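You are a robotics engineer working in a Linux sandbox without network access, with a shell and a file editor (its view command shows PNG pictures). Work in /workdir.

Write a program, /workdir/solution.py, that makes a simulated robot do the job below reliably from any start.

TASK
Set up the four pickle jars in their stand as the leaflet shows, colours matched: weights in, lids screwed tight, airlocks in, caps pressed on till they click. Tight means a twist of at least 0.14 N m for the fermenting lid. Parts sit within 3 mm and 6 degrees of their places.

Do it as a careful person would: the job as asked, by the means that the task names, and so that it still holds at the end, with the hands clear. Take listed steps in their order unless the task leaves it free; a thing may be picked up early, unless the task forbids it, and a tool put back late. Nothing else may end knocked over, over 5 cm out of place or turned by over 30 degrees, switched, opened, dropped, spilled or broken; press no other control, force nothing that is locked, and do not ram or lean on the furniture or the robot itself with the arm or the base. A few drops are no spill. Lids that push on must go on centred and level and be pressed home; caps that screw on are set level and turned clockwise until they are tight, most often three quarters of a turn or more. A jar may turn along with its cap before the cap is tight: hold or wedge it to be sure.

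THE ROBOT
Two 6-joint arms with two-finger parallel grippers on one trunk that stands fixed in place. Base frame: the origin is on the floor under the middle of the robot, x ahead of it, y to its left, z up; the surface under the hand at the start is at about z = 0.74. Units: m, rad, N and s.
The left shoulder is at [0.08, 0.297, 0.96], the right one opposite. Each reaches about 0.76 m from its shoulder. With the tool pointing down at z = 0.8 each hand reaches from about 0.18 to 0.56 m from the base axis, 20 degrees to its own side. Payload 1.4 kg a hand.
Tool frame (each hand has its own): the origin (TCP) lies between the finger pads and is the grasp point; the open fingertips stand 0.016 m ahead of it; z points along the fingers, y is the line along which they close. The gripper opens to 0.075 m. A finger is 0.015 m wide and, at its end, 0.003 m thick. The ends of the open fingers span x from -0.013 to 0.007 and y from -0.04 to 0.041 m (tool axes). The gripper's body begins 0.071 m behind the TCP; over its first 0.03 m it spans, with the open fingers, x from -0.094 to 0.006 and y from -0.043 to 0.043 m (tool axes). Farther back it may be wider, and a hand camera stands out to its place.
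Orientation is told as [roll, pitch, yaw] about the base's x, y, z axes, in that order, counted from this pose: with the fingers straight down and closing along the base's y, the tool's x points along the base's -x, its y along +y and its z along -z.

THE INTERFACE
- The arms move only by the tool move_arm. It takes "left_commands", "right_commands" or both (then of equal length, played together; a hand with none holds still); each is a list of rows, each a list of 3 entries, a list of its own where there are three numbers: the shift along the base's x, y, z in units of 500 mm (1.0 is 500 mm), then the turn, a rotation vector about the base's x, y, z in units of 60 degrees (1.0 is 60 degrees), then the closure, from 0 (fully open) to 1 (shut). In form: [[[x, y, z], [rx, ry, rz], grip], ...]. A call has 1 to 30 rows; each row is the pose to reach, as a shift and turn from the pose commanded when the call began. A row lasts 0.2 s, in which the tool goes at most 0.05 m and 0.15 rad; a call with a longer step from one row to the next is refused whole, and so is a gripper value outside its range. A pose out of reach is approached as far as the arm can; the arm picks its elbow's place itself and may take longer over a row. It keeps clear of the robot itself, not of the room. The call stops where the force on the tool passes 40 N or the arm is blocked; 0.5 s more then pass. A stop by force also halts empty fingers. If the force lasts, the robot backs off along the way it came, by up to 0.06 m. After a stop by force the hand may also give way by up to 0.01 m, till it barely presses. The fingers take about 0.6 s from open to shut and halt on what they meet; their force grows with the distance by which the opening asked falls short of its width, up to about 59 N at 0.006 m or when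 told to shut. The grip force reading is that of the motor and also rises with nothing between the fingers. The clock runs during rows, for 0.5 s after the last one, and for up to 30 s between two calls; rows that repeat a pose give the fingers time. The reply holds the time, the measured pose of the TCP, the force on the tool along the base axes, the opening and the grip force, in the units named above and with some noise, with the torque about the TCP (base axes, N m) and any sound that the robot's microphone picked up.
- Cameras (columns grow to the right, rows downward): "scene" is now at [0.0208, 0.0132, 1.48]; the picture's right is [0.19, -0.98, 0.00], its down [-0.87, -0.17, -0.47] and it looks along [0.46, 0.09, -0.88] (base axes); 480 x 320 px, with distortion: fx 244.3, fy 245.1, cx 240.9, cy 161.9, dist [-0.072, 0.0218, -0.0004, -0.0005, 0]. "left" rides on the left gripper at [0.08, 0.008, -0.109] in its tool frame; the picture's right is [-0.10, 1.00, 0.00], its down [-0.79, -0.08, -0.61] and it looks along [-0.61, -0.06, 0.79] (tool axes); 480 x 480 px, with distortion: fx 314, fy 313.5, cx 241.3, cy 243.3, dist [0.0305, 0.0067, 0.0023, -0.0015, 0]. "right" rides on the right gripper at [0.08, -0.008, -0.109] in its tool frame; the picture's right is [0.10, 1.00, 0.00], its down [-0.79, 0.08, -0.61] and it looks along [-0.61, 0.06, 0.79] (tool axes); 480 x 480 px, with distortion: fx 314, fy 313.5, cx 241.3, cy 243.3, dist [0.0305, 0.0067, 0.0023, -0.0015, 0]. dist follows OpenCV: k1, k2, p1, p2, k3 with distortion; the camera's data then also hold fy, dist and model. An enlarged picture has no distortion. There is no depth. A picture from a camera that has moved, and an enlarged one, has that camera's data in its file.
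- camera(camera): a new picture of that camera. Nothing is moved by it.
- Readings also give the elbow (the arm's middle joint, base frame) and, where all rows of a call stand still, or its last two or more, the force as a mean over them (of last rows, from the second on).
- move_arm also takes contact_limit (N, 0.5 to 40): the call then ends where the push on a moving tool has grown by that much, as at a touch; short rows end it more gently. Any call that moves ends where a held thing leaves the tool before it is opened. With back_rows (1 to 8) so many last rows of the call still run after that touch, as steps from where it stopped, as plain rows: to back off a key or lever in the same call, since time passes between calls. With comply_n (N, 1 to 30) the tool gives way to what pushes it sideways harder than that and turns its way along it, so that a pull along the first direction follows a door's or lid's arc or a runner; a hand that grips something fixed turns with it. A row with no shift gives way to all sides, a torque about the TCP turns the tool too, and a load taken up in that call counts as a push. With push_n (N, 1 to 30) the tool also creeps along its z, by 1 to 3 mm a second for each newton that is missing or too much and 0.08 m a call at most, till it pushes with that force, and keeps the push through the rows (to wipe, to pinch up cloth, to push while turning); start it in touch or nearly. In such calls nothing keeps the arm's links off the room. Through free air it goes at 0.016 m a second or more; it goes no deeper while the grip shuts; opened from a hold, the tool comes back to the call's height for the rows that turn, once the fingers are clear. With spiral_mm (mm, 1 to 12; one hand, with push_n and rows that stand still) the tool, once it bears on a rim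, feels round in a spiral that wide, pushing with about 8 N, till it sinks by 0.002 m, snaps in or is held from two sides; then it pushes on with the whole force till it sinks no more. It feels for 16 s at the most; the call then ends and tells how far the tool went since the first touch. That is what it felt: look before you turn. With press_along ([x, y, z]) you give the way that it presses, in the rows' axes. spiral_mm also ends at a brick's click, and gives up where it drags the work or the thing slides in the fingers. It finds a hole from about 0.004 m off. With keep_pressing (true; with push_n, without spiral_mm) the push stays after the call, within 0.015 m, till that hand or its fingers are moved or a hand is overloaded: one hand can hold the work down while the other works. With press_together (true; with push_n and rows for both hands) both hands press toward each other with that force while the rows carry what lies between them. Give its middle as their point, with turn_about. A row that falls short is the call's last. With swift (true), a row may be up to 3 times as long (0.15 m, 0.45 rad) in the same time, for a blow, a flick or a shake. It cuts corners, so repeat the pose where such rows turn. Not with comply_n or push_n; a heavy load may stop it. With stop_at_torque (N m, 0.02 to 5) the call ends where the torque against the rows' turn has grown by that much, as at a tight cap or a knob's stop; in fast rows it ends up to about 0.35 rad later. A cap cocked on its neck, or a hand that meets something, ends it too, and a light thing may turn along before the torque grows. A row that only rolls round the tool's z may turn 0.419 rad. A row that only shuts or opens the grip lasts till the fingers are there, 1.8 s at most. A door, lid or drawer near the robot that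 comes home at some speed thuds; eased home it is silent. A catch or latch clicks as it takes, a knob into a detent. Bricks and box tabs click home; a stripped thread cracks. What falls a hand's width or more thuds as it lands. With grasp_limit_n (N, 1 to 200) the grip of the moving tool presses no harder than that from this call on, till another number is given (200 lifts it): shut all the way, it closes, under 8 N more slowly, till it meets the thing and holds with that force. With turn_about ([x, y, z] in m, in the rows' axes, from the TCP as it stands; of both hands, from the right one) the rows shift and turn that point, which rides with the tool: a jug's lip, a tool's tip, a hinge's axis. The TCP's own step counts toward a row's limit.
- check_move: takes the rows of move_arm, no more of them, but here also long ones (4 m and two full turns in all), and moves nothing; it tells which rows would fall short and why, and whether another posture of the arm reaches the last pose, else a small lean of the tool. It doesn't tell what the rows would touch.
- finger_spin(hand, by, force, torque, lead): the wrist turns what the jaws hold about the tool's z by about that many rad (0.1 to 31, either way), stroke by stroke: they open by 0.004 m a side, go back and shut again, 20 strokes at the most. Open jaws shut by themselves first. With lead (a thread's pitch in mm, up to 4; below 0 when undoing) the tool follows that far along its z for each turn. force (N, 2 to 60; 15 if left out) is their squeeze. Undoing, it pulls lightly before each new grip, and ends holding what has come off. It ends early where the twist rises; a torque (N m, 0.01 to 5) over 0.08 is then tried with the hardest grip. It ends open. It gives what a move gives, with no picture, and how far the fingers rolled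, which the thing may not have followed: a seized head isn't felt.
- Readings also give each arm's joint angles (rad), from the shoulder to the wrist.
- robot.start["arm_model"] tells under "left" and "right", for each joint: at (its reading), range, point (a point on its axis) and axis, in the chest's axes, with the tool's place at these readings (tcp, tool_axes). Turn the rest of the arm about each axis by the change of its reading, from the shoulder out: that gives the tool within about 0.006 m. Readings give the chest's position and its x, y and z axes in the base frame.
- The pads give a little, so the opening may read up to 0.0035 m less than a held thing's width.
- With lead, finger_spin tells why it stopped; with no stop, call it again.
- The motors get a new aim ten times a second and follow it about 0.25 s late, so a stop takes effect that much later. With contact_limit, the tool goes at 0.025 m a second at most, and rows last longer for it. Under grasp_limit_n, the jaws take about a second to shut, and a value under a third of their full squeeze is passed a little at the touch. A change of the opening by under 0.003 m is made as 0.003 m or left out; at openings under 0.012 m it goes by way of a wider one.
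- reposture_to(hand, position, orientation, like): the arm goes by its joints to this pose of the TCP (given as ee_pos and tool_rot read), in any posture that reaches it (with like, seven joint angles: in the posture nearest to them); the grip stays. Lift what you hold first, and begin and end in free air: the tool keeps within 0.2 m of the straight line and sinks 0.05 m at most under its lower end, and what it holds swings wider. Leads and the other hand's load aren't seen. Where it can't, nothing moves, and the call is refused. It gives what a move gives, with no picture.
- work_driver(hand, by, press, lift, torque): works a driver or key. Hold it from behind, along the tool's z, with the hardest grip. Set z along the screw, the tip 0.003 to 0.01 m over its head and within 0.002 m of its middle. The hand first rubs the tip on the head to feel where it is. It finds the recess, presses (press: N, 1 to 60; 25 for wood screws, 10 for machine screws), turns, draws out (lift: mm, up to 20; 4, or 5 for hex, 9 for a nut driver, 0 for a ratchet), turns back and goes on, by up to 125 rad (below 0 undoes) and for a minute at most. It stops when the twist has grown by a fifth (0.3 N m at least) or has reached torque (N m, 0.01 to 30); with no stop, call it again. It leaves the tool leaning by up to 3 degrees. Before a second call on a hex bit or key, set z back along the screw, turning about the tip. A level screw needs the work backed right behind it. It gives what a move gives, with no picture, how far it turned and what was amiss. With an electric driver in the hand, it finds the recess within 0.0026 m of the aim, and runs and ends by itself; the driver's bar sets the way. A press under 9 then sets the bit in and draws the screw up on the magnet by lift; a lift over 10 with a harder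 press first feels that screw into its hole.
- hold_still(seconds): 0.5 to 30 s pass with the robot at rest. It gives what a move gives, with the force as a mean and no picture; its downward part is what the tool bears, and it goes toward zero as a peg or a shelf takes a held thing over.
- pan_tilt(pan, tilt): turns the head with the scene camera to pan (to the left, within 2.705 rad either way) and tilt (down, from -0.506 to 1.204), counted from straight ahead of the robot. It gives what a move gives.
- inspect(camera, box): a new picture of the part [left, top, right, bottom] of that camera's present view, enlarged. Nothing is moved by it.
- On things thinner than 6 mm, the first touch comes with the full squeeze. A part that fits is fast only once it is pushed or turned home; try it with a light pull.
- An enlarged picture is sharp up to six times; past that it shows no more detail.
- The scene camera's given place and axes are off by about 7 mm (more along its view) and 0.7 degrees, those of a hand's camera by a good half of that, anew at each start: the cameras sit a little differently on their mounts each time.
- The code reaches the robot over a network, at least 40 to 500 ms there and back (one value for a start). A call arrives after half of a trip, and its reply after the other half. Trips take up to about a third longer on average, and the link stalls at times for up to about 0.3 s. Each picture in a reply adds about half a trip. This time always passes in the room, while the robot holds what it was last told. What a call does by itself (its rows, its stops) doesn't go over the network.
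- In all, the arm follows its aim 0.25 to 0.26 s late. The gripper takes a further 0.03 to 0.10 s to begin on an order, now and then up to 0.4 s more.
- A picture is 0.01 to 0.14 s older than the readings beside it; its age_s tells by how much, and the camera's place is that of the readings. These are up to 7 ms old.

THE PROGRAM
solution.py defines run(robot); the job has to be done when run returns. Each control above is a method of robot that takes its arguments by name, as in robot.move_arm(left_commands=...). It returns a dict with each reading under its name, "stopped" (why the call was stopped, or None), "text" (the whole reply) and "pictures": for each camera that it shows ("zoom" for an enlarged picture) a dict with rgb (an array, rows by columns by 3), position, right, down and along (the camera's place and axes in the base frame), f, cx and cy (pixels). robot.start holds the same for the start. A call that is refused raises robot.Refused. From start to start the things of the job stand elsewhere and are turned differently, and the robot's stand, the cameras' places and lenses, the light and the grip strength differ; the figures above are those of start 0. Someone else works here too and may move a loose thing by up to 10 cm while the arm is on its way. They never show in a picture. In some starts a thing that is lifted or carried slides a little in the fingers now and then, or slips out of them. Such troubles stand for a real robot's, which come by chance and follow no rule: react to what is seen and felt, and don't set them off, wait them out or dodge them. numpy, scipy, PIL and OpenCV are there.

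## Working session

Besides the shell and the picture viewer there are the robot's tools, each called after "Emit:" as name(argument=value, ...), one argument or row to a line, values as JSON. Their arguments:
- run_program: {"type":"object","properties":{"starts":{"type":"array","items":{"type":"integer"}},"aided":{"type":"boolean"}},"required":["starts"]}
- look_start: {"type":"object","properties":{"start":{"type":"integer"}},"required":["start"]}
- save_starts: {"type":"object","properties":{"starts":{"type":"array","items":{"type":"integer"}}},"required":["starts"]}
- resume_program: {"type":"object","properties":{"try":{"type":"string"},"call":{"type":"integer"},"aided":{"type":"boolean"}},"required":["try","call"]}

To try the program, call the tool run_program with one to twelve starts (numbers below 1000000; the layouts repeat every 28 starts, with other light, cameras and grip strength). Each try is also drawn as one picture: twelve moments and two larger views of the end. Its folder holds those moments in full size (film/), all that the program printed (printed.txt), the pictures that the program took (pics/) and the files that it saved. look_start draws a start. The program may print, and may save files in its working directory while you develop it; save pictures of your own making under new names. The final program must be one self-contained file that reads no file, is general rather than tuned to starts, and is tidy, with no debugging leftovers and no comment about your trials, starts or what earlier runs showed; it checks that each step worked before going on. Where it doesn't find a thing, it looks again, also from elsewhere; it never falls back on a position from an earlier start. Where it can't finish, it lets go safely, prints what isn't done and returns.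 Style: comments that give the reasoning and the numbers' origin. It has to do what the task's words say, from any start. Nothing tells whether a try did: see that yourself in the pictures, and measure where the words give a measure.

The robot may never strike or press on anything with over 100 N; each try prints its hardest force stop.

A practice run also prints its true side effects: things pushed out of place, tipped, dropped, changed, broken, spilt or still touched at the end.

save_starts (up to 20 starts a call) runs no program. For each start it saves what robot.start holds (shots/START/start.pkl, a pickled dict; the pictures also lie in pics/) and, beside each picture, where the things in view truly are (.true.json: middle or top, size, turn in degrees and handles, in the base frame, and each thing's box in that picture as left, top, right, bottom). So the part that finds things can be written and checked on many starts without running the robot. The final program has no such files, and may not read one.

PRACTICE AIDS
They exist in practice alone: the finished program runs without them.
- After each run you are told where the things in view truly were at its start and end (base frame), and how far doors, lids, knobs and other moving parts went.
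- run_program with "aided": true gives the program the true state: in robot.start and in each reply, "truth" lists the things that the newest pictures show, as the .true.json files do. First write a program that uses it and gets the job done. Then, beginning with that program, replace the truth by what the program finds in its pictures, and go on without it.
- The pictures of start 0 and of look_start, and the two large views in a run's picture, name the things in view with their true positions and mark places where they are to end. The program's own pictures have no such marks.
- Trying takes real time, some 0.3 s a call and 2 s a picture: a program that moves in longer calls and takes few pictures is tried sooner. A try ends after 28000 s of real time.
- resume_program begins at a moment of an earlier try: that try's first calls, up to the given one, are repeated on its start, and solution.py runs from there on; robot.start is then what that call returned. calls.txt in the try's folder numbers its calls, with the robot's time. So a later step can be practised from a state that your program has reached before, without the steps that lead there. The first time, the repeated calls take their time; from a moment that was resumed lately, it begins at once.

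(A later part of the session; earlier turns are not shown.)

View /tmp/end.png

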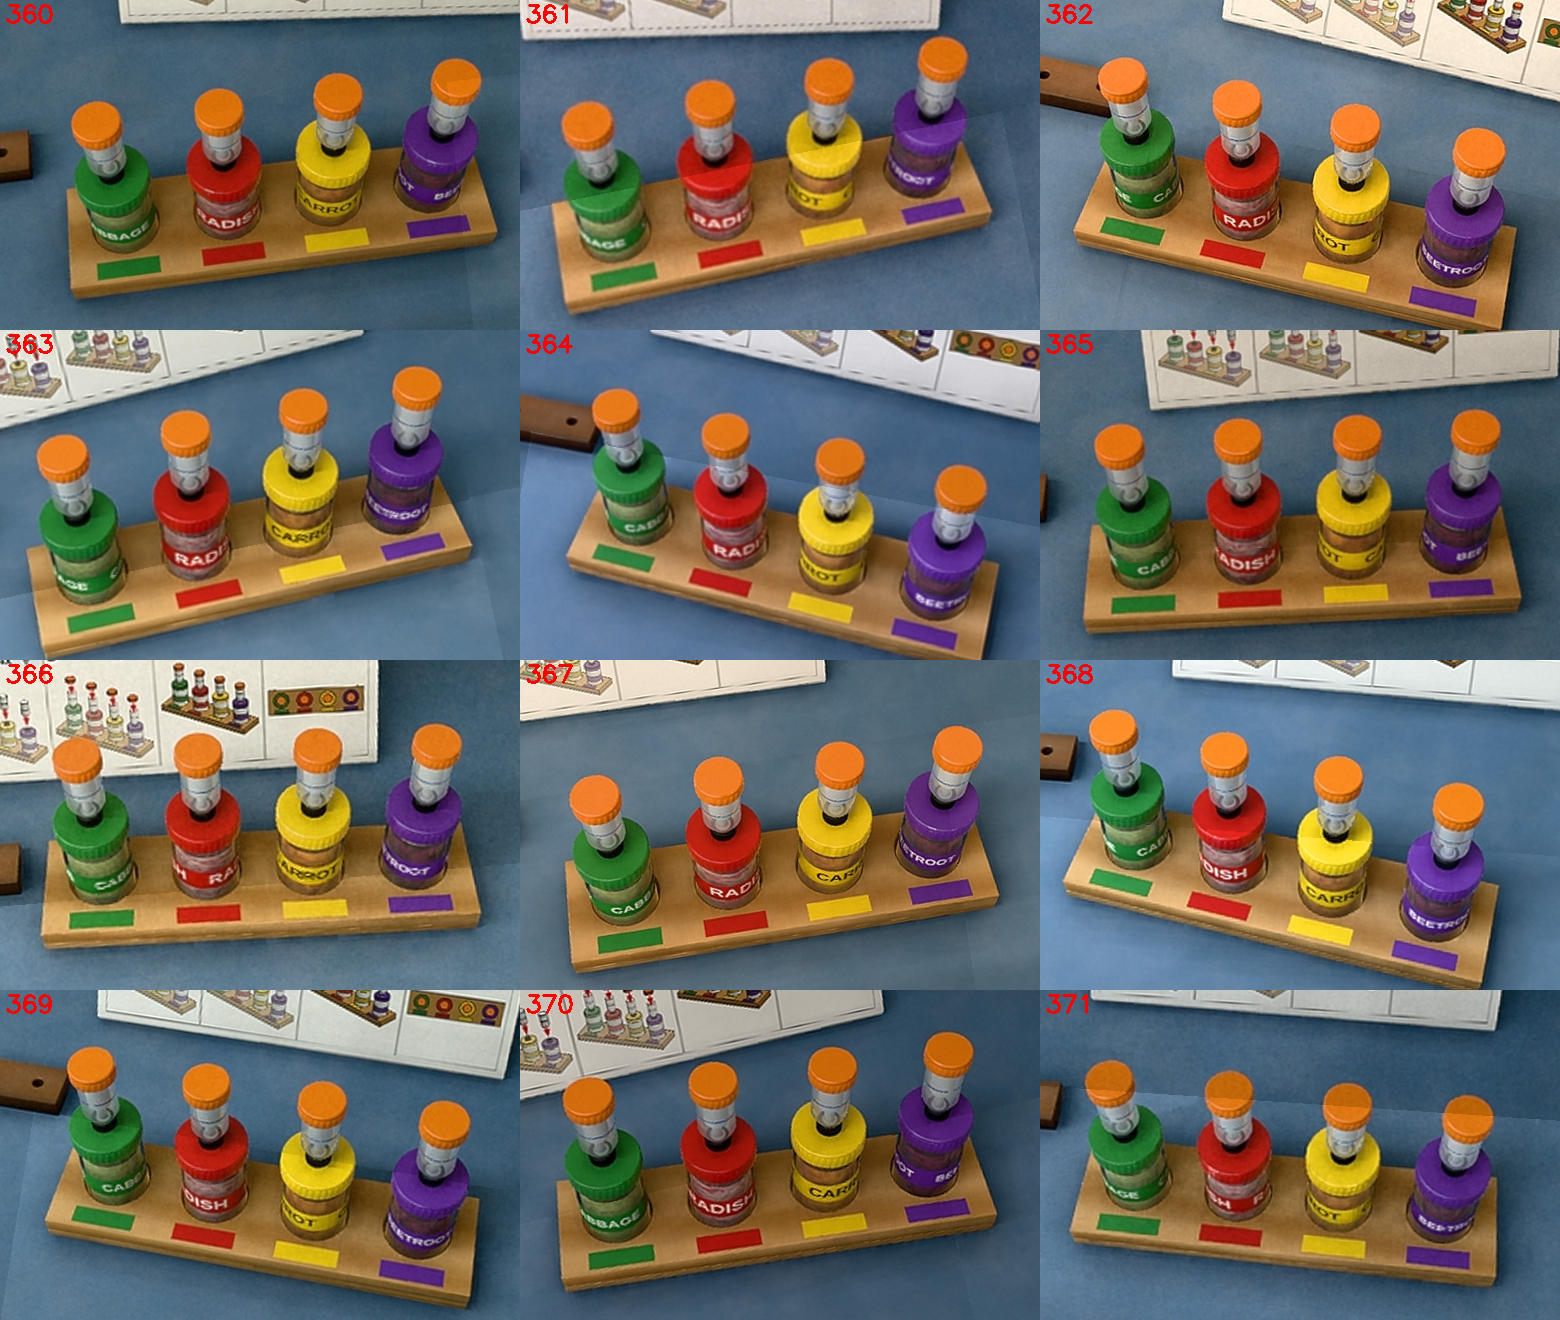

